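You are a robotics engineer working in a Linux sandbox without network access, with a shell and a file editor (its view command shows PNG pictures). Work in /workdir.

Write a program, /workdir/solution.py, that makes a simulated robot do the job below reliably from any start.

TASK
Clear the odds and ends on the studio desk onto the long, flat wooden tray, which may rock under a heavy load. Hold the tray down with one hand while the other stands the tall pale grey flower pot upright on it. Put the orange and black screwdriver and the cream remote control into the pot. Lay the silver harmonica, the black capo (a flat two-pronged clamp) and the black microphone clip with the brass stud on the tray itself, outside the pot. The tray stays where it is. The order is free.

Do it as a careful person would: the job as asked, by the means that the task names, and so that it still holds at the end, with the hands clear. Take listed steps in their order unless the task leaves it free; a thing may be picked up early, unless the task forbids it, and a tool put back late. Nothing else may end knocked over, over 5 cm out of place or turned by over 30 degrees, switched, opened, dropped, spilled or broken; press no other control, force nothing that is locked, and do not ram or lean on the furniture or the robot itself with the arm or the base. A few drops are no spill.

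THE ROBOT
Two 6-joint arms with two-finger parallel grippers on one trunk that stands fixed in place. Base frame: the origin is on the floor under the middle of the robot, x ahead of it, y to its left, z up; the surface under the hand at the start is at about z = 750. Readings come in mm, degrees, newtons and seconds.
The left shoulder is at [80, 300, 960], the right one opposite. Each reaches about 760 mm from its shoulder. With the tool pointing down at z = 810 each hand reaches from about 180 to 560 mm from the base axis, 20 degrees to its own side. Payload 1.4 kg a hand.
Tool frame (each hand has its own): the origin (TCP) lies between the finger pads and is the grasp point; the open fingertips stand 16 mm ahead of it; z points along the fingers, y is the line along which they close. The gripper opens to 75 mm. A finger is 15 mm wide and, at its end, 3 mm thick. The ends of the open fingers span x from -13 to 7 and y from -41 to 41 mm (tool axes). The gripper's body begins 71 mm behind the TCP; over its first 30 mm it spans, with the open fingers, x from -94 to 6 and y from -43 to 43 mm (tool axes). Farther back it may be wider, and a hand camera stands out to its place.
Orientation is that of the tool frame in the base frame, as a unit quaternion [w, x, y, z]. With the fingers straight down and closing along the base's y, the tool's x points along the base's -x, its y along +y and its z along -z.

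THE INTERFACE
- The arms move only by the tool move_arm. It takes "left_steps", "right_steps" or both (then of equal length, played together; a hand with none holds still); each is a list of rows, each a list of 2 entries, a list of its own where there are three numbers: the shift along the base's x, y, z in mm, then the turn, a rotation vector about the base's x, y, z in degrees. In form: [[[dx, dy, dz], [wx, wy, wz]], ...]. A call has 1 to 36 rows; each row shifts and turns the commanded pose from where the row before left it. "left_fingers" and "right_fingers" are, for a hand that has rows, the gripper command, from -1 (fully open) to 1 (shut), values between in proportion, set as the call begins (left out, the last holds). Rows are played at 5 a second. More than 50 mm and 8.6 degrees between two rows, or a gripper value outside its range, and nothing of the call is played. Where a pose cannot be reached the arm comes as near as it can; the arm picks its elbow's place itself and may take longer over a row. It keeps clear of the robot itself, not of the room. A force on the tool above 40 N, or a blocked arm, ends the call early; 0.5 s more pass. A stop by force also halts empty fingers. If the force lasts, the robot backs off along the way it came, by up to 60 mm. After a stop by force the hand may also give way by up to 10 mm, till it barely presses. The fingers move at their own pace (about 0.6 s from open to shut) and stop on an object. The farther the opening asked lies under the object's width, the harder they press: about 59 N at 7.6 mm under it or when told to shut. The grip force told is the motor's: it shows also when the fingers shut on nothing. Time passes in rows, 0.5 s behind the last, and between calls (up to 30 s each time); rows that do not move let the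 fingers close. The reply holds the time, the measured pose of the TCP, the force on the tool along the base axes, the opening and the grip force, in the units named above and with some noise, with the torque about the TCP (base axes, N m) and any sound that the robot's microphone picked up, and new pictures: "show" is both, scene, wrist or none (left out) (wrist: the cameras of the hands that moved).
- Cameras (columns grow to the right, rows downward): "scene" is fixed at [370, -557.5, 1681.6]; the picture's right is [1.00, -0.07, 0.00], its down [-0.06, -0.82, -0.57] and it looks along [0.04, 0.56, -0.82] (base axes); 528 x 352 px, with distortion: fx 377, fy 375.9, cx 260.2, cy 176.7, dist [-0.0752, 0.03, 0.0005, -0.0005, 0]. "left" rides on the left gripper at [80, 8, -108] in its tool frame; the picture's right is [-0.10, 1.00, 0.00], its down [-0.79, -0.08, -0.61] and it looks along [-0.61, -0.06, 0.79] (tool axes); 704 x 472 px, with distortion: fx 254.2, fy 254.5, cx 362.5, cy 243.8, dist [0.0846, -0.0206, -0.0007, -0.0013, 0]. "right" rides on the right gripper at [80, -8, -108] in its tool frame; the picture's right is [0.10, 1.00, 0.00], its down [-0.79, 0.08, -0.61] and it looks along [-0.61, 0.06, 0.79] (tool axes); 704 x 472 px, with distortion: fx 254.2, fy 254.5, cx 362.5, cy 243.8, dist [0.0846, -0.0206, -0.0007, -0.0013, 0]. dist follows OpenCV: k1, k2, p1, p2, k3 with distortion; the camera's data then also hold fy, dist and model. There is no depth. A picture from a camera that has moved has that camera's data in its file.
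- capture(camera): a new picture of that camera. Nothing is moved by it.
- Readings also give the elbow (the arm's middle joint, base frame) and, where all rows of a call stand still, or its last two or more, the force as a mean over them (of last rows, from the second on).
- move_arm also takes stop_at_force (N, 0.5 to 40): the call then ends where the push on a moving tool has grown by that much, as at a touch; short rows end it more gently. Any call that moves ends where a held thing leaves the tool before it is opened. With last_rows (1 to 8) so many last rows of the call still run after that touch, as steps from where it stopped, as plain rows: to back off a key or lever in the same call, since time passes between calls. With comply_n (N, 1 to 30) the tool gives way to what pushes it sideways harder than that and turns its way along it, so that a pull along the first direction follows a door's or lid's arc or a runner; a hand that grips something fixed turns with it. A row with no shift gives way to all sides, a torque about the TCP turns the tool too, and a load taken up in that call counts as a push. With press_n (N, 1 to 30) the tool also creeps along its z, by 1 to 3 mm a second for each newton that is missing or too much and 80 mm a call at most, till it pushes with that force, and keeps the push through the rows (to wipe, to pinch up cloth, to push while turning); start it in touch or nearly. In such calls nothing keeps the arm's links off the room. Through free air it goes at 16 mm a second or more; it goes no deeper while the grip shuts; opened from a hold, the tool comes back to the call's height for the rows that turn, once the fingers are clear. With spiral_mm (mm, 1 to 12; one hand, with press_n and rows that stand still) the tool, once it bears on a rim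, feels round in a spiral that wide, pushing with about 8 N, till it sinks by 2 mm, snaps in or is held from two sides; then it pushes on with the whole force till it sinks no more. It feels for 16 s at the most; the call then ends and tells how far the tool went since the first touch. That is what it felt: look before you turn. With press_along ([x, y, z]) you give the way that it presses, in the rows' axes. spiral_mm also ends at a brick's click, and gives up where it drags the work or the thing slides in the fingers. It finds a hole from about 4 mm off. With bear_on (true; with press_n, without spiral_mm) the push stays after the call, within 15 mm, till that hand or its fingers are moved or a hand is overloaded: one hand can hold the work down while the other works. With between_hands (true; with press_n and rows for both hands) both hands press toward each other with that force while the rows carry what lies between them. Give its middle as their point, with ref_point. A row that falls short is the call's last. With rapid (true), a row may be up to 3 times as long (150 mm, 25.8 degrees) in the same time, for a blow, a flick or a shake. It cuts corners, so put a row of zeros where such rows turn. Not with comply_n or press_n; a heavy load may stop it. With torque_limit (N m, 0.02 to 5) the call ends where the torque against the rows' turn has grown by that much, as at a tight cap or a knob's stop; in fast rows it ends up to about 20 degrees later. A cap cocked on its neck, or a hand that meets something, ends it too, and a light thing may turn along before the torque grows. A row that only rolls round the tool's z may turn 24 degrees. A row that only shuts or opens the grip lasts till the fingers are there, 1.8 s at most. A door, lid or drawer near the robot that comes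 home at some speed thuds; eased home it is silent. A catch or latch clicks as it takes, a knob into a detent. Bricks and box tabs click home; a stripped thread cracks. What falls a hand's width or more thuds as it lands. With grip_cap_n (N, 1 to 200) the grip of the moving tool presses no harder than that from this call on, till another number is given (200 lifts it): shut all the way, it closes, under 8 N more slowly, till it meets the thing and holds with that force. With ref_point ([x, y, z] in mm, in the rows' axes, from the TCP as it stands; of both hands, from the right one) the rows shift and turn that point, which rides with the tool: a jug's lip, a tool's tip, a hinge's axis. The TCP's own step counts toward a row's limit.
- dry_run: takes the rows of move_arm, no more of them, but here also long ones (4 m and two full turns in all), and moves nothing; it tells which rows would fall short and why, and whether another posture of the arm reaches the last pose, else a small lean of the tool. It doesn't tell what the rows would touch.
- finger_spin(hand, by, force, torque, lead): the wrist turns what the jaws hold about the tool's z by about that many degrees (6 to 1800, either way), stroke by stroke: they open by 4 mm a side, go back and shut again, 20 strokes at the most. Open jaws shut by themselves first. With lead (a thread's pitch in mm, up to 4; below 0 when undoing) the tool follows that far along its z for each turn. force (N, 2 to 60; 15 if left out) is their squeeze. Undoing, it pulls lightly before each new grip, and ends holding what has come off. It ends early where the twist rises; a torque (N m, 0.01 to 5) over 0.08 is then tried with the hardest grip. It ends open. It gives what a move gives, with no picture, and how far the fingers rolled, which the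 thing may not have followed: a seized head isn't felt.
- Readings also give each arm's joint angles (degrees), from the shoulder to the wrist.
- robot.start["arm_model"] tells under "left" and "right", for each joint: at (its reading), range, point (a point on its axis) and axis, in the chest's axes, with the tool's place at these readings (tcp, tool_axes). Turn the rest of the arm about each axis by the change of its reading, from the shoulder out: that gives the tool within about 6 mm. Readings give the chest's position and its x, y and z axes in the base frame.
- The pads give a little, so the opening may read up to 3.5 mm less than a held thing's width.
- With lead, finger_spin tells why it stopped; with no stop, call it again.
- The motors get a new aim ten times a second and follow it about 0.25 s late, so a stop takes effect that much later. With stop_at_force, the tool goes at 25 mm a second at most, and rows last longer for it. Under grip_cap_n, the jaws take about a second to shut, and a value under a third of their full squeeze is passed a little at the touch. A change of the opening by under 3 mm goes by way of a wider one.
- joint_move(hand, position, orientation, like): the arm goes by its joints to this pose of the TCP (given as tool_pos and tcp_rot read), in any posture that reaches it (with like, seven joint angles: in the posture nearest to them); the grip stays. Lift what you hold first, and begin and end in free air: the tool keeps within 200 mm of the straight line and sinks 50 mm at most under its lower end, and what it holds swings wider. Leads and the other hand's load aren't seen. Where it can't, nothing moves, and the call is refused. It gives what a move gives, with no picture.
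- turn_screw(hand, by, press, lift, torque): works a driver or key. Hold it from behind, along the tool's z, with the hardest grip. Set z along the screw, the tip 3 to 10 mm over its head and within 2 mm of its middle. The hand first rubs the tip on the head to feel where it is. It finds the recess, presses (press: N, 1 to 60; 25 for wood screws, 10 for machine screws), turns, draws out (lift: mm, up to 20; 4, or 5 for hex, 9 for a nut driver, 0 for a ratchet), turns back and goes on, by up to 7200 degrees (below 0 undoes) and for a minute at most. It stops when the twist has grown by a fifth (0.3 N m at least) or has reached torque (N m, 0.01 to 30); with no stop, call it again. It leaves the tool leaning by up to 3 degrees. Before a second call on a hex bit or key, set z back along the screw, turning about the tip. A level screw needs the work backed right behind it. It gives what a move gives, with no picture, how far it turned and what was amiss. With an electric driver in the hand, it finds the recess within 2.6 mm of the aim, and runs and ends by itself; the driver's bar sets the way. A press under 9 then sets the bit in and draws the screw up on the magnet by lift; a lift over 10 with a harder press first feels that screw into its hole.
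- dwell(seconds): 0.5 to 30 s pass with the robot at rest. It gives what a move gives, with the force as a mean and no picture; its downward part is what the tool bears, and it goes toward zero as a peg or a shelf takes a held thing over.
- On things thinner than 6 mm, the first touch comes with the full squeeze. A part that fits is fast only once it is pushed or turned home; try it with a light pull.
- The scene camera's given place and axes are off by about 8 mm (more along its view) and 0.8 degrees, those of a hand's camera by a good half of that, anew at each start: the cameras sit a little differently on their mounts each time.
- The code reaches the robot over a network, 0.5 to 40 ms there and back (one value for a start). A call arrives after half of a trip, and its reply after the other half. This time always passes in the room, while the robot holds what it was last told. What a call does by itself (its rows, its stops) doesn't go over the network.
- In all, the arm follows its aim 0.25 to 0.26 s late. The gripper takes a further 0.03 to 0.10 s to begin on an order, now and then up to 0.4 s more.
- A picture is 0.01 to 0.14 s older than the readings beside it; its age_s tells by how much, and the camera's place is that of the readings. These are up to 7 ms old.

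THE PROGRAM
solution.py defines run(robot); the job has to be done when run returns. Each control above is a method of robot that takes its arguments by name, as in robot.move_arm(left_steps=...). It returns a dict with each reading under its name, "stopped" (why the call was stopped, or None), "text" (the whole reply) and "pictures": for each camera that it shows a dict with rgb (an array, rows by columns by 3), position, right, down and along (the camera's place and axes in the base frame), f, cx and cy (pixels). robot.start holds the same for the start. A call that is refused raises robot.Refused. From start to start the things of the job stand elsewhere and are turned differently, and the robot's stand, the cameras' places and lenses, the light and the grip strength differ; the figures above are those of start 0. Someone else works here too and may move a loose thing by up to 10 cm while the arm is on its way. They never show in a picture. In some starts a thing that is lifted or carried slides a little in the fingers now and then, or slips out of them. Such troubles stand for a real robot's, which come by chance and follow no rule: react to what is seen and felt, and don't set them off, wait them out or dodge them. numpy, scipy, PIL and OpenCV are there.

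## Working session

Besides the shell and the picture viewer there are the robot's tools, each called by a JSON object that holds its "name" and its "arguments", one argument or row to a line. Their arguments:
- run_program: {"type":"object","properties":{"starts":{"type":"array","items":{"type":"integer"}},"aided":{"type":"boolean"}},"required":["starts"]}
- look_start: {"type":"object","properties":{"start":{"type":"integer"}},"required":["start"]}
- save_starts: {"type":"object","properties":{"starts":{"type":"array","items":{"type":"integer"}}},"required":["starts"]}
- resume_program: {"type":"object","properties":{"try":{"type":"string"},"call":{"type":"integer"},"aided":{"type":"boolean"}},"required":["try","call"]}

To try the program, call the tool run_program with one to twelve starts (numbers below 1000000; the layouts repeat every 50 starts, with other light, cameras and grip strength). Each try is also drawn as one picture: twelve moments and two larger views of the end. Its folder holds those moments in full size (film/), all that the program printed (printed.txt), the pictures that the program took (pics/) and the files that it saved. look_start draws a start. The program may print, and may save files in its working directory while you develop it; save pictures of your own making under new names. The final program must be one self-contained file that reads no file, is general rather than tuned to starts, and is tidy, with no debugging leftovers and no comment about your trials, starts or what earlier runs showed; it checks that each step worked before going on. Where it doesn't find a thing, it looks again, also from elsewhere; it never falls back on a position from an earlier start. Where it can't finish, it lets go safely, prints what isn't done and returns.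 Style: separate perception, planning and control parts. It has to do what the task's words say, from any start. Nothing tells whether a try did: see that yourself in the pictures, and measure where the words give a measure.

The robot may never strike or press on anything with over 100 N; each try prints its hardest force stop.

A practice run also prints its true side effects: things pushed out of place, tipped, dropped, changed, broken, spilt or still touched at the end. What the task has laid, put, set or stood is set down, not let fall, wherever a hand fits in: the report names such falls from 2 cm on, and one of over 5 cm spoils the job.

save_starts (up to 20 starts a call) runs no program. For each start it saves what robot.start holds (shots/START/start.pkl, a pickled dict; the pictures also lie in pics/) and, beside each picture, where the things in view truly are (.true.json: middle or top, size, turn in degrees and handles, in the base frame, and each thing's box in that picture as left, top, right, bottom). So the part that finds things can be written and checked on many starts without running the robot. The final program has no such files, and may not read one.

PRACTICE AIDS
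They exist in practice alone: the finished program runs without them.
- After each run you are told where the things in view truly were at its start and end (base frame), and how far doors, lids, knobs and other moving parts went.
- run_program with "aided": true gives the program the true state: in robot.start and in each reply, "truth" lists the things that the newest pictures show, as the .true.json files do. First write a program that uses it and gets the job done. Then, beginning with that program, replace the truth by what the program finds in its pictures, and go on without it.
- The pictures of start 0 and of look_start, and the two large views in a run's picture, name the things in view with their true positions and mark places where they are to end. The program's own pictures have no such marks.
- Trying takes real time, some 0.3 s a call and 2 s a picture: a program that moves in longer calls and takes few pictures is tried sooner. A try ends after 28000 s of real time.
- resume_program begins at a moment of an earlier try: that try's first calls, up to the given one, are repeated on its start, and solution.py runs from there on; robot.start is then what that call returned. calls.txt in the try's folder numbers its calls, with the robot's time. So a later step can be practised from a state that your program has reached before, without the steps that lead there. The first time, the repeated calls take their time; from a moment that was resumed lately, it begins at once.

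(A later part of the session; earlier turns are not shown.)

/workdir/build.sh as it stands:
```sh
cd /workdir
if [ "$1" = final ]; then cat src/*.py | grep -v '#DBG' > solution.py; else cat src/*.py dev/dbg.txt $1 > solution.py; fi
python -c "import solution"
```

```bash
cd /workdir && cat src/c_perception.py
```

```text
# =============================================================================
# Perception
# =============================================================================

# Lightness, warmth and redness, counted from the desk's: middle and spread.
COLOURS = {"desk": ((-0.05, 0.0, 0.005), (0.32, 0.08, 0.03)),
           "tray": ((0.36, -0.255, 0.07), (0.16, 0.05, 0.025)),
           "shade": ((-0.8, -0.08, 0.035), (0.22, 0.07, 0.028)),
           "black": ((-1.15, -0.3, 0.12), (0.42, 0.22, 0.06)),
           "orange": ((-0.1, 0.5, 0.16), (0.35, 0.2, 0.06)),
           "brass": ((-0.2, 0.4, -0.28), (0.4, 0.3, 0.1)),
           "cream": ((0.35, -0.47, 0.085), (0.22, 0.06, 0.025)),
           "silver": ((-0.15, -0.44, 0.11), (0.5, 0.11, 0.03)),
           "pale": ((0.1, -0.42, 0.115), (0.3, 0.15, 0.03))}
WOODS = ("desk", "tray")
# Dark brown is the desk in deep shade, or a black thing that mirrors it.
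IN_SHADE = {"desk": 0.9, "wood": 0.6, "black": 0.5, "silver": 0.1}
ANY_COLOUR = 2.0
DEEPEST_SHADOW = 0.9
NO_MATCH, LEAST_MATCH, SURE_MATCH = 0.2, 0.45, 0.5
CLEAR_GAIN = 1.24       # how many times better the pot must fit with a lean for the lean to be believed
EXPECTATION = 0.13      # what a match gains by being where the thing is thought to be


def desk_tones(view):
    pixels = view.project(Grid(*WORK_AREA, 5).points(DESK_Z))
    return sample(view.tone, pixels)[sample(view.clear, pixels) > 0.99]


class Palette:
    """Tells colours apart whatever a camera's cast and a picture's exposure are, with the desk as the measure."""

    def __init__(self, views):
        self.desk = {}
        for hand in HANDS:
            tones = np.vstack([desk_tones(v) for v in views if v.hand == hand])
            tones = tones[tones[:, 0] > np.median(tones[:, 0]) - 0.2]
            self.desk[hand] = np.median(tones[abs(tones[:, 1] - np.percentile(tones[:, 1], 80)) < 0.1], 0)

    def label(self, view):
        """Gives the view, for each colour, how sure each pixel is to have it rather than that of the wood."""
        desk = self.desk[view.hand].copy()
        tones = desk_tones(view)
        tones = tones[(abs(tones - desk) < (0.7, 0.08, 0.08)).all(1)]
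        if len(tones) > 50:
            desk[0] = np.median(tones[:, 0])
        odds = {}
        for colour, (middle, spread) in COLOURS.items():
            off = (view.tone - np.float32(desk + middle)) / np.float32(spread)
            odds[colour] = (1 + (off * off).sum(2) / 5) ** -4 / np.float32(np.prod(spread))
        light = view.tone[..., 0]
        for colour in WOODS:
            odds[colour] *= np.clip((light - np.float32(desk[0] - DEEPEST_SHADOW)) / 0.4, 0, 1) ** 3
        for colour in ("black", "silver"):
            odds[colour] += 20 * np.clip((np.float32(desk[0] - 0.7) - light) / 0.4, 0, 1)
        pale, shade = odds.pop("pale"), odds.pop("shade")
        wood, everything = odds["desk"] + odds["tray"], sum(odds.values()) + ANY_COLOUR
        sure = {colour: own / (everything if colour in WOODS else own + wood + ANY_COLOUR)
                for colour, own in odds.items()}
        sure["wood"] = wood / everything
        for colour, share in IN_SHADE.items():
            sure[colour] += (share - sure[colour]) * shade / (shade + everything)
        roughness = cv2.GaussianBlur(abs(light - cv2.GaussianBlur(light, (0, 0), 3)), (0, 0), 3)
        sure["pale"] = pale / (pale + odds["desk"] + odds["black"] + ANY_COLOUR)
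        sure["smooth"] = sure["pale"] / (1 + (roughness / 0.04) ** 4)
        view.colours = {colour: np.uint8(255 * values + 0.5) for colour, values in sure.items()}
        return view


def sharpness(view, points):
    """How finely, and how squarely from above, a view shows level places."""
    offsets = view.camera.p - points
    return 1e5 * np.maximum(offsets[..., 2], 0) ** 2 / (offsets * offsets).sum(-1) ** 2


def paint(image, corners, value):
    """Fills the convex hull of (column, row) corners."""
    cv2.fillConvexPoly(image, cv2.convexHull(np.rint(corners * 16).astype(np.int32)), value, cv2.LINE_8, 4)


def surroundings(covered, cell):
    """The band round a covered area."""
    distance = cv2.distanceTransform(np.uint8(~covered), cv2.DIST_L2, 3) * cell
    return (distance > 2.5) & (distance < 9)


def footprint(shape, pose, grid, eye=None):
    """Number (from 1) of the part that covers each cell, seen from an eye or else from high above."""
    eye = pose.p + 1e5 * UP if eye is None else eye
    parts = [pose.apply(points) for _, points in shape.parts]
    labels = np.zeros(grid.shape, np.uint8)
    for i in np.argsort([-np.linalg.norm(points.mean(0) - eye) for points in parts]):
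        paint(labels, ((cast(parts[i], eye, pose.p[2])[:, :2] - grid.low) / grid.cell)[:, ::-1], int(i) + 1)
    return labels


def silhouette(view, shape, pose):
    """Mask of the pixels that a thing covers in a view, and a few more."""
    mask = np.zeros(view.clear.shape, np.uint8)
    for _, points in shape.parts:
        inside = np.vstack([points, (points + points.mean(0)) / 2])
        pixels = view.project(pose.apply(inside))
        if (pixels[:, 0] > -900).sum() > 2:
            paint(mask, pixels[pixels[:, 0] > -900], 1)
    return cv2.dilate(mask, np.ones((7, 7), np.uint8))


def cast(points, eye, z):
    """Where the lines from an eye through points meet a level."""
    return eye + (points - eye) * (z - eye[2]) / np.minimum(points[:, 2:] - eye[2], -5)


def plan_view(masks, grid, z, colours):
    """Maps of colours on a level, from the masked pixels of all views together, and how well each cell was seen."""
    points = grid.points(z)
    sums, seen = {colour: np.zeros(grid.shape, np.float32) for colour in colours}, np.full(grid.shape, 1e-3)
    for view, mask in masks.items():
        pixels = view.project(points)
        weight = sample(mask, pixels) * sharpness(view, points) ** 2
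        seen += weight
        for colour in colours:
            sums[colour] += weight * view.colour(colour, pixels)
    return {colour: np.float32(total / seen) for colour, total in sums.items()}, seen


def likely_poses(shape, views, grid, allowed, count, around="wood"):
    """The best places (x, y, yaw) for a shape's footprint on the colour maps."""
    names = np.array([""] + [colour for colour, _ in shape.parts])
    maps, _ = plan_view({v: v.clear for v in views}, grid, DESK_Z + shape.height / 2, {around, *names[1:]})
    for colour, values in maps.items():
        values[~allowed] = 0.7 if colour == around else 0.2
    half = np.ceil((shape.radius + 10) / grid.cell) * grid.cell
    patch = Grid((-half, -half), (half + 1, half + 1), grid.cell)
    best, yaws = np.zeros(grid.shape), np.zeros(grid.shape)
    for yaw in np.arange(-180, 180, min(12, 300 / shape.radius)):
        painted = names[footprint(shape, flat_pose(0, 0, 0, yaw), patch)]
        masks = {colour: np.float32(painted == colour) for colour in set(names[1:])}
        inside = (sum(cv2.filter2D(maps[colour], -1, mask / mask.sum() ** 0.5) for colour, mask in masks.items())
                  / sum(mask.sum() ** 0.5 for mask in masks.values()))
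        band = np.float32(surroundings(painted != "", grid.cell))
        score = inside * cv2.filter2D(maps[around], -1, band / band.sum()) * allowed
        yaws[score > best], best = yaw, np.maximum(best, score)
    peaks = np.argwhere((best == ndimage.maximum_filter(best, int(40 / grid.cell))) & (best > 0.15))
    peaks = sorted(map(tuple, peaks), key=lambda cell: -best[cell])[:count]
    return [(*grid.xy[cell], yaws[cell]) for cell in peaks]


def climb(score, start, steps, strides):
    """Pattern search for the highest score: up to so many strides with these steps, then with ever finer ones."""
    best, top = np.array(start, float), score(np.array(start, float))
    moves = np.diag(steps)[np.nonzero(steps)]
    for size in (1, 0.5, 0.25, 0.125):
        for _ in range(strides):
            before = top
            for step in np.vstack([moves, -moves]) * size:
                value = score(best + step)
                if value > top:
                    best, top = best + step, value
            if top == before:
                break
    return best, top


class Patch:
    """What one view shows round a thing's place, laid out on the surface under it."""

    def __init__(self, view, shape, pose):
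        self.shape, self.eye = shape, view.camera.p
        outline = cast(pose.apply(shape.points), self.eye, pose.p[2])[:, :2]
        self.grid = Grid(outline.min(0) - 20, outline.max(0) + 20, 0.6)
        pixels = view.project(self.grid.points(pose.p[2]))
        self.weight = sample(view.of_desk, pixels) * np.float32(sharpness(view, pose.p))
        names = ["wood"] + [colour for colour, _ in shape.parts]
        colours = list(dict.fromkeys(names))
        self.colour_of_part = np.array([colours.index(name) for name in names])
        self.maps = np.array([self.weight * view.colour(colour, pixels) for colour in colours])

    def painted(self, pose):
        return self.colour_of_part[footprint(self.shape, pose, self.grid, self.eye)]

    def agreement(self, pose):
        return np.take_along_axis(self.maps, self.painted(pose)[None], 0).sum()

    def tally(self, pose, lenient):
        """Agreeing and seen area of the band round the thing, and of each of its colours.

        The band should show wood.  If lenient, other colours count nearly as much, and even the thing's
        main colour counts a little, since glare and neighbours may share it.
        """
        labels, maps = self.painted(pose), list(self.maps)
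        areas = [surroundings(labels > 0, self.grid.cell)] + [labels == n for n in range(1, len(maps))]
        if lenient:
            main = maps[1 + np.argmax([area.sum() for area in areas[1:]])]
            maps[0] = np.maximum(maps[0], 0.75 * self.weight - 0.4 * main)
        return np.array([[agreeing[area].sum(), self.weight[area].sum()] for agreeing, area in zip(maps, areas)])


def visibility(view, shape, pose):
    return sample(view.of_desk, view.project(pose.apply(shape.points))).mean()


def shows_well(view, shape, pose):
    if shape is POT:
        return sample(view.clear, view.project(pose.p + ring(POT_RADII[-1], POT_HEIGHT))).mean() > 0.4
    return visibility(view, shape, pose) > 0.9 and sharpness(view, pose.p) > 0.7


def fit_thing(shape, pose, views, strides=6, expected=False):
    """The pose near a guess at which a lying thing best fits the views, and how well it does (0 to 1).

    Where the thing is expected, the fit keeps close to the guess and is judged leniently.
    """
    worth = {v: visibility(v, shape, pose) ** 2 * sharpness(v, pose.p) for v in views}
    patches = [Patch(v, shape, pose) for v in sorted(views, key=worth.get)[-4:]
               if worth[v] > max(0.04, 0.15 * max(worth.values()))]
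    if not patches:
        return pose, 0.0

    def posed(x):
        return flat_pose(x[0], x[1], pose.p[2], x[2])

    def score(x):
        return sum(patch.agreement(posed(x)) for patch in patches) - pull * ((x[:2] - pose.p[:2]) ** 2).sum()

    pull = 8e-4 * expected * sum(patch.weight[patch.painted(pose) > 0].sum() for patch in patches)
    best, _ = climb(score, (*pose.p[:2], pose.yaw), (3, 3, 240 / shape.radius), strides)
    agreeing, seen = (sum(patch.tally(posed(best), expected) for patch in patches) + (0, 1e-6)).T
    shown = min(1.0, 2 * max(visibility(v, shape, posed(best)) for v in views))
    shares = np.maximum(agreeing / seen, 0.05)
    return posed(best), shown * shares[0] * np.exp(np.average(np.log(shares[1:]), weights=seen[1:] ** 0.5))


def pot_paleness(views, feet):
    """How much of a pot's body, standing at each of these places, the views show smooth and pale."""
    body = feet[:, None] + np.vstack([ring(radius - 18, z, 5) for radius, z in ((62, 30), (67, 90), (71, 150))])
    total, seen = np.zeros(len(feet)), np.full(len(feet), 3.0)
    for view in views:
        pixels = view.project(body)
        clear = sample(view.clear, pixels)
        total, seen = total + (clear * view.colour("smooth", pixels)).sum(1), seen + clear.sum(1)
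    return total / seen


def pot_contrast(views, feet, R):
    """How clearly the views show the rim and the sides of a pot with this orientation at each of these places."""
    total, seen = np.zeros(len(feet)), np.full(len(feet), 15.0)
    levels = np.linspace(25, 175, 12)
    radii = np.interp(levels, POT_LEVELS, POT_RADII)
    rim = np.array([ring(POT_RADII[-1] + off, POT_HEIGHT, 24) for off in (2.5, -2.5, -2.5 - POT_WALL, 2.5 - POT_WALL)])
    for view in views:
        dx, dy, dz = ((view.camera.p - feet) @ R).T
        aside = np.arccos(np.minimum((POT_RADII[-1] + 0.07 * (dz - POT_HEIGHT)) / np.hypot(dx, dy), 1))
        pairs = [np.broadcast_to(np.hstack([rim[:2], rim[2:]]), (len(feet), 2, 48, 3))]
        for bearing in (np.arctan2(dy, dx) + aside, np.arctan2(dy, dx) - aside):
            outward = np.c_[np.cos(bearing), np.sin(bearing), 0 * bearing][:, None, None]
            pairs.append(outward * (radii + [[2.5], [-2.5]])[..., None] + levels[:, None] * UP)
        pixels = view.project(feet[:, None, None] + np.concatenate(pairs, 2) @ R.T)
        tones, clear = sample(view.tone, pixels), sample(view.clear, pixels).min(1)
        step = np.linalg.norm((tones[:, 0] - tones[:, 1]) * (1, 2, 2), axis=2)
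        edge = view.colour("pale", pixels[:, 1]) * step ** 2 / (step ** 2 + 0.1 ** 2)
        total, seen = total + (clear * edge).sum(1), seen + clear.sum(1)
    return total / seen


def fit_pot(feet, views, strides=6):
    """The pot's pose near the best of these places, and how well it fits (0 to 1).

    It is taken to stand straight, unless it fits clearly better leaning.
    """
    paleness = pot_paleness(views, feet)
    palest = np.argsort(paleness)[-2500:]
    foot = feet[palest[(paleness[palest] * pot_contrast(views, feet[palest], np.eye(3)) ** 2).argmax()]]

    def posed(x):
        """The pose that belongs to a place of the mouth and a lean about x and y."""
        return Pose(x[:3], turn([*x[3:], 0])) @ Pose(-POT_HEIGHT * UP)

    def score(x):
        pose = posed(x)
        return pot_contrast(views, pose.p[None], pose.R)[0] - 3e-4 * ((pose.p[2] - foot[2]) ** 2 + x[3:] @ x[3:])

    def best_with(lean):
        R = turn(lean)
        mouths = best[:3] + 0.3 * POT_HEIGHT * (R[:, 2] - UP) + lattice(range(-9, 10, 3), range(-9, 10, 3), (-4, 0, 4))
        return np.r_[mouths[pot_contrast(views, mouths - POT_HEIGHT * R[:, 2], R).argmax()], lean[:2]]

    best, contrast = climb(score, (*foot + POT_HEIGHT * UP, 0, 0), (3, 3, 2, 0, 0), strides)
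    start = max(map(best_with, np.vstack([ring(3.5, 0, 8), ring(7, 0, 16)])), key=score)
    leaning, leaning_contrast = climb(score, start, (3, 3, 2, 1, 1), strides)
    fit_pot.dbg = (contrast, leaning_contrast, leaning[3:])  #DBG
    if leaning_contrast > CLEAR_GAIN * contrast:
        best, contrast = leaning, leaning_contrast
    return posed(best), contrast * min(1.0, pot_paleness(views, posed(best).p[None])[0] / 0.35)


def pot_contents(view, pose):
    """The shares of the pot's mouth in which a view from above shows orange, and corners: the pot itself has none."""
    mouth = np.zeros(view.clear.shape, np.uint8)
    opening = view.project(pose.apply(ring(POT_RADII[-1] - POT_WALL - 6, POT_HEIGHT)))
    if (opening[:, 0] > -900).sum() > 2:
        paint(mouth, opening[opening[:, 0] > -900], 1)
    inside = mouth * cv2.erode(view.clear, np.ones((15, 15)))
    corners = cv2.cornerMinEigenVal(cv2.GaussianBlur(view.tone[..., 0], (0, 0), 1), 9) > 1.5e-3
    return [(inside * marked).sum() / (inside.sum() + 1) for marked in (view.colours["orange"] > 127, corners)]


def find_tray(views):
    grid = Grid(*WORK_AREA, 3)
    for x, y, yaw in likely_poses(TRAY, views, grid, np.ones(grid.shape, bool), 1, around="desk"):
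        return flat_pose(x, y, DESK_Z, yaw % 180 - 180)
    raise Trouble("the tray is not to be seen")


def strip_contrast(views, tray):
    """How clearly the views show a line where a tray at this pose has the inner edge of its raised strip."""
    points = tray.apply(Grid((-200, BED_LOW[1] - 9), (200, BED_LOW[1] + 9), 0.75).points(TRAY_BED + 3))
    contrasts = []
    for view in views:
        pixels = view.project(points)
        profiles = sample(view.tone, pixels)[sample(view.clear, pixels).min(1) > 0.99, :, 0]
        if len(profiles) > len(points) / 3:
            contrasts.append(np.ptp(np.median(np.diff(profiles), 0)))
    return np.mean(contrasts or 0)


def find_front_edge(views, tray):
    """The desk's front edge as a pose on it, with x pointing onto the desk."""
    grid = Grid(tray.p[:2] - (210, 450), tray.p[:2] + (-40, 450), 1.5)
    desk = plan_view({v: v.clear for v in views}, grid, DESK_Z, ["desk"])[0]["desk"]
    line = block([-3, 3], np.arange(-440, 440, 4), [0]).reshape(2, -1, 3)

    def contrast(edge):
        off, on = grid.lookup(desk, edge.apply(line)).mean(1)
        return on - off

    return max((flat_pose(tray.p[0] - back, tray.p[1], DESK_Z, yaw)
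                for back, yaw in lattice(np.arange(55, 175, 1.5), np.arange(-4, 4.1, 0.2))), key=contrast)


def signed_distance(mask, cell):
    """Distance to a masked area, below zero inside it."""
    outside, inside = (cv2.distanceTransform(np.uint8(m), cv2.DIST_L2, 5) for m in (~mask, mask))
    return (outside - inside + np.where(mask, 0.5, -0.5)) * cell


def around(place):
    """The area in which a thing may be that was moved from a place, or fell there."""
    return place[:2] - 170, place[:2] + 170


class Scene:
    """What is known of the desk: the tray, where the things are, and the gear that is in the way."""

    def __init__(self, calibration, views):
        self.calibration, self.survey, self.close_ups = calibration, views, []
        calibration.fit_mounts(views)
        calibration.adjust(views)
        self.palette = Palette(views)
        for view in views:
            self.palette.label(view)
            view.features = None
        self.tray = calibration.adjust(views, find_tray(views))
        turned_round = self.tray @ flat_pose(0, 0, 0, 180)
        if strip_contrast(views, turned_round) > strip_contrast(views, self.tray):
            self.tray = calibration.adjust(views, turned_round)
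        self.front_edge = find_front_edge(views, self.tray)
        self.grid = Grid(*WORK_AREA, 2)
        self.poses = {}         # where each thing is thought to be
        self.lost = set()       # things that have not been seen there
        self.missed = set()     # things that a passing look has once failed to show
        self.in_pot = set()     # things that left the fingers over the pot
        self.overview, self.sightings, self.gear = views, [], None
        self.take_in(views)

    def take_in(self, views):
        """Finds all things anew in views of the whole desk."""
        found = [shape for shape in (POT, SCREWDRIVER, REMOTE, HARMONICA, CAPO, CLIP)
                 if shape not in self.in_pot and self.find(shape, views)]
        self.overview, self.sightings, self.gear = views, [(shape, self.poses[shape]) for shape in found], None

    def level_at(self, xy):
        on_tray = (abs(self.tray.local([*xy, DESK_Z])[:2]) < BED_HIGH).all()
        return DESK_Z + TRAY_BED * on_tray

    def on_tray(self, shape):
        """Whether a thing rests level, with all that it rests on over the tray."""
        pose = self.poses[shape]
        base, low = (ring(POT_RADII[0] - 3, 0), BED_LOW) if shape is POT else (0.9 * shape.outline, -BED_HIGH)
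        points = self.tray.local(pose.apply(base))[:, :2]
        return pose.tilt < 4 and ((points > low) & (points < BED_HIGH + 3)).all()

    def learn_from(self, view):
        """Makes the arms' models right for the posture in which a close view was taken."""
        self.close_ups = self.close_ups[-7:] + [view]
        self.calibration.adjust(self.survey + self.close_ups, self.tray, settled=True)

    def prepare(self, views):
        """Gives each view its colours, and marks the pixels that show the desk."""
        for view in views:
            if view.colours is None:
                self.palette.label(view)
            rows, columns = view.clear.shape
            pixels = lattice(np.arange(1.5, rows, 4), np.arange(1.5, columns, 4))[:, ::-1]
            depth = self.front_edge.local(view.on_level(pixels, DESK_Z))[:, 0].reshape(len(range(2, rows, 4)), -1)
            view.of_desk = view.clear * (cv2.resize(depth, (columns, rows)) > 2)
            if POT in self.poses:
                view.of_desk *= 1 - silhouette(view, POT, self.poses[POT])

    def fit_in_place(self, shape, views, strides=6):
        known = self.poses[shape]
        if shape is POT:
            feet = Grid(known.p[:2] - 4 * strides, known.p[:2] + 4 * strides + 1, 4).points(self.level_at(known.p[:2]))
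            return fit_pot(feet.reshape(-1, 3), views, strides)
        return fit_thing(shape, known, views, strides, expected=True)

    def fit_within(self, shape, views, area):
        grid = Grid(*np.clip(area, *REACH_AREA), 5 if shape is POT else 2)
        allowed = self.front_edge.local(grid.points(DESK_Z))[..., 0] > 2
        if shape is POT:
            return fit_pot(grid.points(DESK_Z + TRAY_BED / 2)[allowed], views)
        for other in self.poses.keys() - self.lost - {shape}:
            allowed &= footprint(other, self.poses[other], grid) == 0
        fits = [fit_thing(shape, flat_pose(x, y, self.level_at((x, y)), yaw), views)
                for x, y, yaw in likely_poses(shape, views, grid, allowed, 4)]
        fits = [(pose, match * (1 - 0.35 * self.share_on_gear(shape, pose)))
                for pose, match in fits if grid.lookup(allowed, pose.p)]
        note("   fits", [(p.p[:2].round(), round(p.yaw), round(float(q), 2)) for p, q in fits])  #DBG
        return max(fits, key=lambda fit: fit[1], default=(Pose(), 0))

    def share_on_gear(self, shape, pose):
        """How much of a thing at this pose would lie on gear; told only for things that the overview showed."""
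        if all(shape is not known for known, _ in self.sightings):
            return 0.0
        return (self.grid.lookup(self.gear_distances()[0], pose.apply(0.7 * shape.points)) < 0).mean()

    def accept(self, shape, pose, match):
        seen(self, shape, pose, match)  #DBG
        if match < LEAST_MATCH:
            self.lost.add(shape)
            return False
        self.poses[shape] = pose
        self.lost.discard(shape)
        self.in_pot.discard(shape)
        if not self.on_tray(shape) and all(pose.gap(former)[0] > 10 for _, former in self.sightings):
            self.sightings.append((shape, pose))
            self.gear = None
        return True

    def check(self, shape, views):
        """Whether the views show a thing at or near its place; its pose is then brought up to date."""
        self.prepare(views)
        pose, match = self.fit_in_place(shape, views)
        match *= pose.gap(self.poses[shape])[0] < 20
        fits = [(pose, match + EXPECTATION)]
        if match < 0.7:
            fits.append(self.fit_within(shape, views, around(self.poses[shape].p)))
        return self.accept(shape, *max(fits, key=lambda fit: fit[1]))

    def find(self, shape, views, area=REACH_AREA):
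        """Whether the views show a thing anywhere in an area; its pose is then brought up to date."""
        self.prepare(views)
        return self.accept(shape, *self.fit_within(shape, views, area))

    def follow(self, views):
        """Follows each thing that the views happen to show gone from its place; returns those things.

        A lying thing then counts as lost until it has had a proper look.  One that is not seen nearby either
        is missed only once, as glare may hide it from some viewpoint.
        """
        self.prepare(views)
        moved = set()
        for shape in self.poses.keys() - self.lost:
            known = self.poses[shape]
            good = [view for view in views if shows_well(view, shape, known)]
            match_here = self.fit_in_place(shape, good, strides=1)[1] if good else 1.0
            if match_here < SURE_MATCH:
                pose, match = self.fit_within(shape, good, around(known.p))
                note("   follow", shape.name, round(known.gap(pose)[0]), f"q{match_here:.2f}/{match:.2f}")  #DBG
                if match > max(SURE_MATCH, match_here + EXPECTATION):
                    self.accept(shape, pose, match)
                    moved.add(shape)
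                elif match_here < NO_MATCH and shape not in (POT, *self.missed):
                    self.missed.add(shape)
                    moved.add(shape)
        self.lost |= moved - {POT}
        return moved

    def expect(self, shape, pose):
        """Takes a thing that left the fingers at this pose to be right under it, until it is seen."""
        self.poses[shape] = flat_pose(*pose.p[:2], self.level_at(pose.p[:2]), pose.yaw * (shape is not POT))
        self.lost.add(shape)
        if shape in FOR_POT and self.poses[shape].gap(self.poses[POT])[0] < POT_RADII[-1] + 30:
            self.in_pot.add(shape)

    def shows_in_pot(self, shape, view):
        """Whether a view from above shows a thing inside the pot."""
        self.prepare([view])
        orange, corners = pot_contents(view, self.fit_in_place(POT, [view], strides=2)[0])
        note("   inpot", f"{orange:.4f} {corners:.4f}")  #DBG
        return orange > 0.006 if shape is SCREWDRIVER else corners > 0.012

    def gear_distances(self):
        """Maps of the distance to the gear and to the leads: all but the bare desk, the tray and the things."""
        if self.gear is None:
            masks = {view: view.of_desk.copy() for view in self.overview}
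            for (view, mask), sighting in itertools.product(masks.items(), self.sightings):
                mask *= 1 - silhouette(view, *sighting)
            maps, seen = plan_view(masks, self.grid, DESK_Z + 2, ["desk", "tray"])
            by_tray = signed_distance(footprint(TRAY, self.tray, self.grid) > 0, self.grid.cell) < 8
            nearest_seen = ndimage.distance_transform_edt(seen < 0.02, return_distances=False, return_indices=True)
            taken = (maps["desk"] + np.where(by_tray, 1, 0.25) * maps["tray"] < 0.3)[tuple(nearest_seen)]
            taken &= self.front_edge.local(self.grid.points(DESK_Z))[..., 0] > 8
            for sighting in self.sightings:
                taken &= signed_distance(footprint(*sighting, self.grid) > 0, self.grid.cell) > 3
            pieces, _ = ndimage.label(taken, np.ones((3, 3)))
            bulky = ndimage.binary_opening(taken, np.ones((5, 5)))
            slim = taken & (np.bincount(pieces.ravel())[pieces] > 25)
            self.gear = signed_distance(bulky, self.grid.cell), signed_distance(slim, self.grid.cell)
        return self.gear
```

```bash
cd /workdir && cat src/d_planning.py
```

```text
# =============================================================================
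# Planning
# =============================================================================

HOVER = 55.0        # how far short of a grasp the hand stops to look
TIP_MARGIN = 3.0    # how far the fingertips keep from what they are not to touch
BLOCKED = -10.0     # the slack of a pose that cannot be taken
POT_LANE = 14.0     # how far from the tray's middle line the pot stands, to miss the raised strip
POT_SWING = 12.0    # how far the hanging pot's foot is nearer to the robot than reckoned
POT_GAP = 8.0       # how far the pot must keep from the things on the tray
HOLD_OPENING = 16.0
FINGERTIP = np.array([[7, 0, 15], [5.5, 0, 16.3], [-6.5, 0, 15], [-13, 0, 7]])
FINGERTIP_THICKNESS = 3.2
COARSE_HAND = (np.array([(0, 0, -5), (-30, 0, -50), (-44, 0, -90), (-44, 0, -150), (70, 0, -110)]),
               [45, 65, 75, 55, 35])
RESTS = {hand: tool_pose((280, 290 * SIDE[hand], 960)) for hand in HANDS}
# The boom microphone hangs over the desk's right end, above the hand cameras' sight (frame of the front edge).
BOOM, BOOM_RADIUS = np.linspace((66, -435, 338), (102, -615, 338), 7), 35.0
# The gear is this high at its edge and at most; the screens at the back rise beyond that.
GEAR_EDGE, GEAR_TOP, LEAD_TOP, SCREENS_FROM = 22.0, 42.0, 3.0, 295.0


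def polyline(corners, spacing):
    return np.vstack([np.linspace(a, b, int(np.linalg.norm(np.subtract(b, a)) / spacing) + 2)[:-1]
                      for a, b in zip(corners, corners[1:])] + [corners[-1:]])


def both_fingers(points, opening):
    points = points + [0, opening / 2, 0]
    return np.vstack([points, points * [1, -1, 1]])


def fingertips(opening):
    return both_fingers(np.vstack([FINGERTIP, FINGERTIP + [0, FINGERTIP_THICKNESS, 0]]), opening)


def finger_edges(opening):
    pad = [(9, 0, -66), (7, 0, -12), *FINGERTIP, (-40, 0, -24), (-75, 0, -66)]
    back = [(8, 23, -54), (7, 7, -12), *(FINGERTIP + [0, FINGERTIP_THICKNESS, 0]), (-40, 5, -24),
            (-80, 23, -58), (-80, 23, -72), (8, 23, -72)]
    return both_fingers(np.vstack([polyline(pad, 8), polyline(back, 8)]), opening)


def hand_balls(hand, opening, load=()):
    """Middles (tool frame) and radii of balls that cover the hand and its load, with a margin."""
    body = [polyline([(6, 43, z), (-94, 43, z), (-94, -43, z), (6, -43, z), (6, 43, z)], 16) for z in (-68, -101)]
    edges = np.vstack([finger_edges(opening)] + body)
    margins = TIP_MARGIN + 0.07 * np.maximum(np.hypot(edges[:, 0], edges[:, 2] - 16) - 16, 0)
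    camera_and_motor = np.array([(80, 8 * SIDE[hand], -108, 26), (55, 0, -122, 18), (25, 0, -135, 18),
                                 (-44, 0, -120, 50), (-44, 0, -160, 50)])
    load = np.reshape(load, (-1, 3))
    return (np.vstack([edges, camera_and_motor[:, :3], load]),
            np.r_[margins, camera_and_motor[:, 3], 8 + 0.05 * np.linalg.norm(load, axis=1)])


def arm_balls(arm, angles, hand_model):
    """The balls of a hand and its arm in the base frame, for many postures."""
    p, R, joints, _ = arm.chain.forward(angles)
    links = np.concatenate([np.linspace(joints[:, 1], joints[:, 2], 4, axis=1)[:, 1:],
                            np.linspace(joints[:, 2], joints[:, 3], 8, axis=1)[:, 1:], joints[:, 4:5]], 1)
    points, radii = hand_model
    return (np.concatenate([p[:, None] + points @ R.transpose(0, 2, 1), links], 1),
            np.r_[radii, np.full(links.shape[1], 56.0)])


def distance_to(shape, pose, points):
    """A lower bound of the distance from points to a thing."""
    local = pose.local(points)
    radius, z = np.hypot(local[..., 0], local[..., 1]), local[..., 2]
    if shape is POT:
        wall = abs(radius - np.interp(z, POT_LEVELS, POT_RADII) + POT_WALL / 2) - POT_WALL / 2
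        return np.where(z > POT_HEIGHT, np.hypot(np.maximum(wall, 0), z - POT_HEIGHT), wall)
    distance = np.maximum(radius - shape.radius, z - shape.height)
    near = distance < 60
    distance[near] = np.min([(local[near] @ faces[:, :3].T + faces[:, 3]).max(1) for faces in shape.faces], 0)
    return distance


class Room:
    """The free space for one arm, with the things at given poses and the other arm in a given posture."""

    def __init__(self, scene, poses, hand, other_angles):
        self.scene, self.poses, self.hand, self.arm = scene, poses, hand, scene.calibration.arms[hand]
        points, self.other_radii = arm_balls(scene.calibration.arms[OTHER[hand]], other_angles, COARSE_HAND)
        self.other_points = points[0]
        self.gear, self.leads = scene.gear_distances()

    def slack(self, points, radii):
        """How far each set of balls keeps from everything; below zero if it cuts into something."""
        scene, height = self.scene, points[..., 2] - DESK_Z
        gear, on_tray = scene.grid.lookup(self.gear, points), scene.tray.local(points)
        top = np.minimum(GEAR_EDGE + 0.7 * np.maximum(-gear, 0), GEAR_TOP)
        off_tray = (abs(on_tray[..., :2]) - BED_HIGH).max(-1)
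        depth = scene.front_edge.local(points)[..., 0]
        distances = [np.maximum(gear, height - top),
                     np.maximum(scene.grid.lookup(self.leads, points), height - LEAD_TOP),
                     np.maximum(gear, 0.65 * (height - GEAR_TOP - 1.15 * (depth - SCREENS_FROM))),
                     np.maximum(np.maximum(off_tray, on_tray[..., 1] - BED_LOW[1]), height - TRAY_STRIP),
                     np.maximum(abs(off_tray + 2) - 2, height - TRAY_BED)]
        distances += [distance_to(shape, pose, points) for shape, pose in self.poses.items()]
        centres = np.vstack([scene.front_edge.apply(BOOM), self.other_points])
        for centre, radius in zip(centres, np.r_[np.full(len(BOOM), BOOM_RADIUS), self.other_radii + 10]):
            if (abs(points[..., 1] - centre[1]) < radius + 70).any():
                distances.append(np.sqrt(((points - centre) ** 2).sum(-1)) - radius)
        self.dbg = (np.array(distances) - radii, points)  #DBG
        sunk = height - TRAY_BED * (off_tray < -4) < radii - TIP_MARGIN - 0.5
        return (np.min(distances, 0) - radii).clip(max=np.where(sunk, BLOCKED, np.inf)).min(-1)

    def slack_in(self, angles, opening, load=()):
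        model = hand_balls(self.hand, opening, load)
        return np.concatenate([self.slack(*arm_balls(self.arm, angles[i:i + 400], model))
                               for i in range(0, len(angles), 400)])

    def judge(self, strokes, opening, leeway=0):
        """A cost for each row of poses that the empty hand passes; infinite if one is out of reach or blocked.

        The leeway is taken off the margins.
        """
        costs = np.zeros(len(strokes))
        for poses in zip(*strokes):
            alive = np.flatnonzero(costs < np.inf)
            if not len(alive):
                break
            angles, reached = self.arm.postures([poses[i] for i in alive])
            slack = np.full(len(alive), BLOCKED)
            if reached.any():
                slack[reached] = self.slack_in(angles[reached], opening) + leeway
            stretch = (np.maximum(45 - angles[:, 2], 0) / 11) ** 3
            tightness = np.where(slack < 0, np.inf, 3 * np.exp(-abs(slack) / 3))
            costs[alive] = np.maximum(costs[alive], stretch + tightness)
        return costs

    def route(self, start, goal, opening, load=()):
        """Poses along a free way between two poses, or None; from a road map whose roads are tested on demand."""
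        ends, _ = self.arm.chain.solve([start, goal], offsets=self.arm.errors[:6])
        between = [self.arm.chain.pose(q) for q in np.linspace(*ends, 4)] + [RESTS[self.hand]]
        vias = [Pose(place.p + shift, facing.R) for place in between for facing in between
                for shift in lattice([0, -70], [0, 80 * SIDE[self.hand]], [0, 35, 90, 170])]
        angles, reached = self.arm.postures(vias)
        nodes = np.vstack([ends, angles[reached]])
        slack = self.slack_in(nodes, opening, load)
        keep = np.r_[True, True, slack[2:] > 10]
        nodes, slack = nodes[keep], np.minimum(slack[keep], 10)
        places = self.arm.chain.forward(nodes)[0]
        lengths = np.maximum(np.linalg.norm(places[:, None] - places, axis=2), 3 * abs(nodes[:, None] - nodes).max(2))
        over_edge = np.maximum(20 - self.scene.front_edge.local(places)[:, 0], 0) * (len(load) > 0)
        costs = lengths + 20 + 3 * (over_edge + over_edge[:, None])

        def free(a, b):
            gone = np.linspace(0, lengths[a, b], int(lengths[a, b] / 10) + 3)
            wanted = np.minimum(np.minimum(slack[a] + 0.1 * gone, slack[b] + 0.1 * gone[::-1]) - 2, 6)
            return (self.slack_in(np.linspace(nodes[a], nodes[b], len(gone)), opening, load) >= wanted).all()

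        tested = set()
        for _ in range(1500):
            after = dijkstra(costs, indices=1, return_predecessors=True)[1]
            if after[0] < 0:
                break
            roads = [(0, after[0])]
            while roads[-1][1] != 1:
                roads.append((roads[-1][1], after[roads[-1][1]]))
            blocked = [road for road in roads if road not in tested and not free(*road)]
            tested.update(roads)
            for a, b in blocked:
                costs[a, b] = costs[b, a] = 0
            if not blocked:
                steps = np.vstack([np.linspace(nodes[a], nodes[b], int(lengths[a, b] / 19) + 2)[1:] for a, b in roads])
                return [self.arm.chain.pose(q) for q in steps[:-1]] + [goal]
        return None


@dataclass(eq=False)
class Grasp:
    """A way for one hand to take a grip."""
    hand: str
    grip: Grip
    opening: float
    bite: float             # how far the fingertips reach past the grip's point
    on_thing: Pose          # the tool in the thing's frame
    retreat: np.ndarray     # the direction that the hand comes from, in the thing's frame
    cost: float

    def pose(self, thing_pose, back=0.0):
        return thing_pose @ self.on_thing.shifted(back * self.retreat)

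    @property
    def release_opening(self):
        return min(self.opening, self.grip.width + max(12, 36 - self.grip.width))


@dataclass(eq=False)
class Delivery:
    """The hand comes straight down from above to where it lets go."""
    release: Pose
    rise: float
    cost: float

    @property
    def above(self):
        return self.release.shifted(self.rise * UP)

    @property
    def clear(self):
        return self.release.shifted(max(self.rise, HOVER) * UP)


def hanging_cost(shape, tool):
    """How badly a thing held by a tool at this pose would hang down into the pot.

    It goes in deepest if its far end lies ahead of the fingers and on the camera's side.
    """
    aside, _, ahead = max(tool.local(shape.points), key=np.linalg.norm)
    depth = np.hypot(aside, ahead) + 0.6 * ahead + (40 if aside > 0 else -45)
    return (max(POT_HEIGHT - depth, 0) / 25) ** 2


def grasps_on(shape, hand):
    """All ways to pinch a thing that lies free."""
    grasps = []
    for grip in shape.grips:
        rolls, pitches = range(-grip.most_roll, grip.most_roll + 1, 5), (-55, -50, -45, *range(-40, 31, 10))
        for opening, flip, roll, pitch in lattice(grip.openings, (-90, 90), rolls, pitches):
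            frame = turn(grip.across * UP) @ turn([0, grip.lean + roll, 0]) @ turn(flip * UP)
            R, retreat = frame @ turn([0, pitch, 0]) @ TOOL_DOWN, frame[:, 2]
            tips = (fingertips(opening) - [0, 0, 10]) @ R.T
            reach = -(tips @ retreat).min()
            bite = min(grip.bite[1], reach + (grip.at[2] + tips[:, 2].min()) / retreat[2])
            pose = Pose(grip.at + (reach - bite) * retreat - 10 * R[:, 2], R)
            if bite >= grip.bite[0] and distance_to(shape, Pose(), pose.apply(finger_edges(opening))).min() > 1:
                cost = (grip.cost + (grip.openings[0] - opening) / 5 + (roll / 12) ** 2 + (pitch / 35) ** 2
                        + (grip.bite[1] - bite) / 4 + (hanging_cost(shape, pose) if shape in FOR_POT else 0))
                grasps.append(Grasp(hand, grip, opening, bite, pose, retreat, cost))
                if abs(pitch) >= 30 and shape is not POT:
                    grasps.append(replace(grasps[-1], retreat=retreat + pitch / 70 * frame[:, 0], cost=cost + 0.2))
    return grasps


def ways_into_pot(shape, grasp):
    """Tool poses (pot frame, pointing along x) that hold a thing as deep in the pot as can be, with rise and cost."""
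    load = grasp.on_thing.local(shape.points)
    points, radii = hand_balls(grasp.hand, grasp.release_opening, load)
    ways = []
    far_end = max(load, key=np.linalg.norm)
    for lean, ahead in lattice(range(30, 96, 5), range(-50, 41, 10)):
        R = tool_pose((0, 0, 0), 180 * (far_end[0] < 0), lean_y=-lean).R
        end = min(load @ R.T, key=lambda point: point[2])
        gaps = np.arange(POT_HEIGHT - POT_FLOOR + 36, 0, -4)
        places = np.c_[0 * gaps + ahead, 0 * gaps, POT_FLOOR + gaps - end[2]]
        slack = np.minimum.accumulate((distance_to(POT, Pose(), places[:, None] + points @ R.T) - radii).min(1))
        off_middle = abs(ahead + end[0]) / 25
        costs = np.where(slack > 0, (gaps / 18) ** 2 + 3 * np.exp(-abs(slack) / 4) + off_middle ** 2, np.inf)
        best = costs.argmin()
        if gaps[best] < 140:
            ways.append((Pose(places[best], R), gaps[0] - gaps[best], costs[best]))
    return sorted(ways, key=lambda way: way[2])[:8]


def gap_to_pot(shape, pose, pot_place):
    return np.hypot(*(pose.apply(shape.outline) - pot_place)[:, :2].T).min() - POT_RADII[1]


def cheapest(options, extra_costs, count):
    """The best few options, each with its extra cost added."""
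    priced = [replace(option, cost=option.cost + extra)
              for option, extra in zip(options, extra_costs) if extra < np.inf]
    return sorted(priced, key=lambda option: option.cost)[:count]


class Planner:
    """Chooses grasps, places and viewpoints."""

    def __init__(self, scene):
        self.scene = scene
        self.grasps_on, self.ways_into_pot = cache(grasps_on), cache(ways_into_pot)

    def room(self, hand, poses, without=None, other_pose=None):
        """The free space for a hand, while the other one is at rest or at a given pose."""
        angles, _ = self.scene.calibration.arms[OTHER[hand]].postures([other_pose or RESTS[OTHER[hand]]])
        poses = {shape: pose for shape, pose in poses.items() if shape is not without}
        if POT in poses and SCREWDRIVER in self.scene.in_pot:
            poses[POT_CROWN] = poses[POT]
        return Room(self.scene, poses, hand, angles)

    def grasps(self, shape, hand, poses, leeway):
        """The grasps that a hand can get to, with their costs."""
        room, found = self.room(hand, poses, without=shape), []
        for opening in {opening for grip in shape.grips for opening in grip.openings}:
            grasps = [grasp for grasp in self.grasps_on(shape, hand) if grasp.opening == opening]
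            strokes = [[grasp.pose(poses[shape], back) for back in (0, HOVER, 12)] for grasp in grasps]
            costs = room.judge(strokes, opening, leeway)
            found += [(grasp.cost + cost, grasp) for grasp, cost in zip(grasps, costs) if cost < np.inf]
        return found

    def transfer(self, shape, poses, pot_place, surcharge=lambda grasp: 0, leeway=0):
        """Cost, grasp and delivery of the best way to take a thing where it belongs, or None."""
        best = None
        grasps = [(cost + surcharge(grasp), grasp)
                  for hand in HANDS for cost, grasp in self.grasps(shape, hand, poses, leeway)]
        for tries, (cost, grasp) in enumerate(sorted(grasps, key=lambda priced: priced[0])[:30]):
            if best and (tries >= 4 or cost > best[0]):
                break
            for delivery in self.deliveries(shape, grasp, poses, pot_place)[:1]:
                if not best or cost + delivery.cost < best[0]:
                    best = cost + delivery.cost, grasp, delivery
        return best

    def best_transfer(self, shape, pot_place, failed_grasps):
        """Grasp and delivery for a thing, or None.  Margins are narrowed only where they leave no good way."""
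        def surcharge(grasp):
            return sum(1 + (failed.hand == grasp.hand) for failed in failed_grasps if failed.grip is grasp.grip)

        least, best = np.inf, None
        for leeway, penalty in ((0, 0), (2.5, 25), (5, 100)):
            plan = least > penalty and self.transfer(shape, self.scene.poses, pot_place, surcharge, leeway)
            if plan and plan[0] + penalty < least:
                least, best = plan[0] + penalty, plan[1:]
        planned(self, shape, best and (least, *best))  #DBG
        return best

    def deliveries(self, shape, grasp, poses, pot_place):
        """The best few ways to set down a thing that is held so."""
        room = self.room(grasp.hand, poses, without=shape)
        if shape in FOR_POT:
            options = [Delivery(flat_pose(*pot_place, heading) @ pose, rise, cost + (heading / 150) ** 2)
                       for pose, rise, cost in self.ways_into_pot(shape, grasp) for heading in range(-120, 121, 15)]
        elif shape is POT:
            # The pot may swivel a little between the pads; that should take it along the tray, not across it.
            releases = {yaw: grasp.pose(flat_pose(*pot_place, yaw)) for yaw in range(-60, 61, 10)}
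            options = [Delivery(pose, 35, (yaw / 35) ** 2 + 2 * (pose.R[:, 1] @ self.scene.tray.R[:, 0]) ** 2)
                       for yaw, pose in releases.items()]
        else:
            options = [Delivery(grasp.pose(pose), HOVER - TRAY_BED, cost)
                       for cost, pose in self.places_on_tray(shape, poses[shape], room.poses, pot_place)]
        for first in range(0, len(options), 150):
            batch = options[first:first + 150]
            costs = room.judge([[option.release, option.clear] for option in batch], grasp.release_opening)
            if costs.min() < np.inf:
                return cheapest(batch, costs, 5)
        return []

    def places_on_tray(self, shape, now, others, pot_place):
        """Free poses on the tray's bed with their costs, the best first: the things leave room for the pot."""
        tray = self.scene.tray
        spots = lattice(range(-190, 191, 10), range(-25, 48, 12), range(-90, 91, 15))
        middles = tray.apply(np.c_[spots[:, :2], np.full(len(spots), TRAY_BED)])
        facings = turn(np.outer(now.yaw + spots[:, 2], UP))
        points = middles[:, None] + shape.outline @ facings.transpose(0, 2, 1)
        local = tray.local(points)[..., :2]
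        border = np.minimum(local - BED_LOW, BED_HIGH - local).min((1, 2))
        apart = from_pot = np.linalg.norm(points - pot_place, axis=2).min(1) - POT_RADII[1]
        for other, pose in others.items():
            sides = ConvexHull(pose.apply(other.outline)[:, :2]).equations
            apart = np.minimum(apart, (points[..., :2] @ sides[:, :2].T + sides[:, 2]).min(1).max(1))
        costs = ((from_pot.max() - from_pot) / 30 + (spots[:, 1] + 25) / 60
                 + np.linalg.norm(middles - now.p, axis=1) / 250 + (spots[:, 2] / 100) ** 2
                 + 1.5 * np.exp(-abs(border - 10) / 6) + 3 * np.exp(-abs(apart - 10) / 6))
        return [(costs[i], Pose(middles[i], facings[i])) for i in np.argsort(costs) if min(border[i], apart[i]) > 10]

    def pot_place(self, poses):
        """Where on the tray the pot leaves the best ways for the things that are to go into it.

        A thing that belongs on the tray may be in the way there, if it is worth laying it aside.
        """
        poses = {shape: pose for shape, pose in poses.items() if shape not in self.scene.in_pot}
        tray, least, best = self.scene.tray, np.inf, None
        for to_the_right in (30, 10, 60, 85, 110, 135, -20, -50):
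            place = tray.apply([-np.sign(tray.R[1, 0]) * to_the_right, POT_LANE, TRAY_BED]) + (POT_SWING, 0, 0)
            cost = sum(np.exp(min(POT_GAP - gap_to_pot(shape, poses[shape], place), 0) / 2)
                       * (25 if shape in FOR_TRAY else 1000) for shape in poses.keys() - {POT})
            for shape in (POT, *FOR_POT):
                if shape in poses and cost < least:
                    plan = self.transfer(shape, poses if shape is POT else {**poses, POT: Pose(place)}, place)
                    cost += plan[0] if plan else 100
            note("   pot place", to_the_right, round(cost))  #DBG
            if cost < least:
                least, best = cost, place
            if least < 14:
                break
        return best

    def tray_hold(self, hand, carrier_pose, pot_place):
        """A pose whose fingertips rest on the tray, well away from the pot's place and the hand that brings it."""
        room = self.room(hand, {**self.scene.poses, POT: Pose(pot_place)}, other_pose=carrier_pose)
        holds = []
        for x, y, yaw, lean in lattice(range(-195, 196, 15), (-64, -35, -10, 20, 55), (0, -45, 45), (0, -20)):
            spot = self.scene.tray.apply([x, y, TRAY_BED if y > BED_LOW[1] else TRAY_STRIP])
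            R = turn(yaw * UP) @ TOOL_DOWN @ turn([0, lean, 0])
            aside = SIDE[hand] * (spot - pot_place)[1]
            cost = abs(yaw) / 90 + abs(lean) / 40 + (y / 45) ** 2 + 4 * np.exp(-aside / 120)
            holds.append((cost, Pose(spot - (fingertips(HOLD_OPENING) @ R.T)[:, 2].min() * UP, R)))
        costs, poses = zip(*sorted(holds, key=lambda hold: hold[0])[:450])
        costs += room.judge([[pose.shifted(5 * UP), pose.shifted(HOVER * UP)] for pose in poses], HOLD_OPENING + 10)
        if costs.min() == np.inf:
            raise Trouble("there is no room to hold the tray down")
        return poses[costs.argmin()]

    def viewpoint(self, xy):
        """The hand and the pose for a good look down at a place, or None."""
        place, found = np.r_[xy, DESK_Z], []
        choices = lattice(range(-100, 101, 20), (-15, 0, 15), (5, -5, -15, -30),
                          (230, 280, 330, 370, 410), (-0.3, -0.45))
        angles, distances, slants = choices[:, :3], choices[:, 3], choices[:, 4]
        sights = unit(np.outer(slants, [1, 0, 0]) + UP) * distances[:, None]
        for hand in HANDS:
            mount, room = nominal_mount(hand).p, self.room(hand, self.scene.poses)
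            poses = [tool_pose(place, *facing) @ Pose(-sight - mount) for facing, sight in zip(angles, sights)]
            eyes = np.array([pose.apply(mount) for pose in poses])
            costs = room.judge([[pose, pose.shifted(-15 * UP)] for pose in poses], FULL_OPENING)
            costs += (8 * (1 - unit(eyes - place)[:, 2]) + abs(angles[:, 0]) / 100 + abs(distances - 290) / 60
                      - 4 * slants - SIDE[hand] * xy[1] / 300)
            if POT in self.scene.poses:
                lines = np.linspace(place + ring(40, 20, 8), eyes[:, None], 24)
                costs += 8 * (distance_to(POT, self.scene.poses[POT], lines).min(0) < 3).mean(1)
            found.append((costs.min(), hand, poses[costs.argmin()]))
        cost, hand, pose = min(found, key=lambda option: option[0])
        return (hand, pose) if cost < np.inf else None
```

```bash
cd /workdir && sh build.sh
```

```text
(no output)
```

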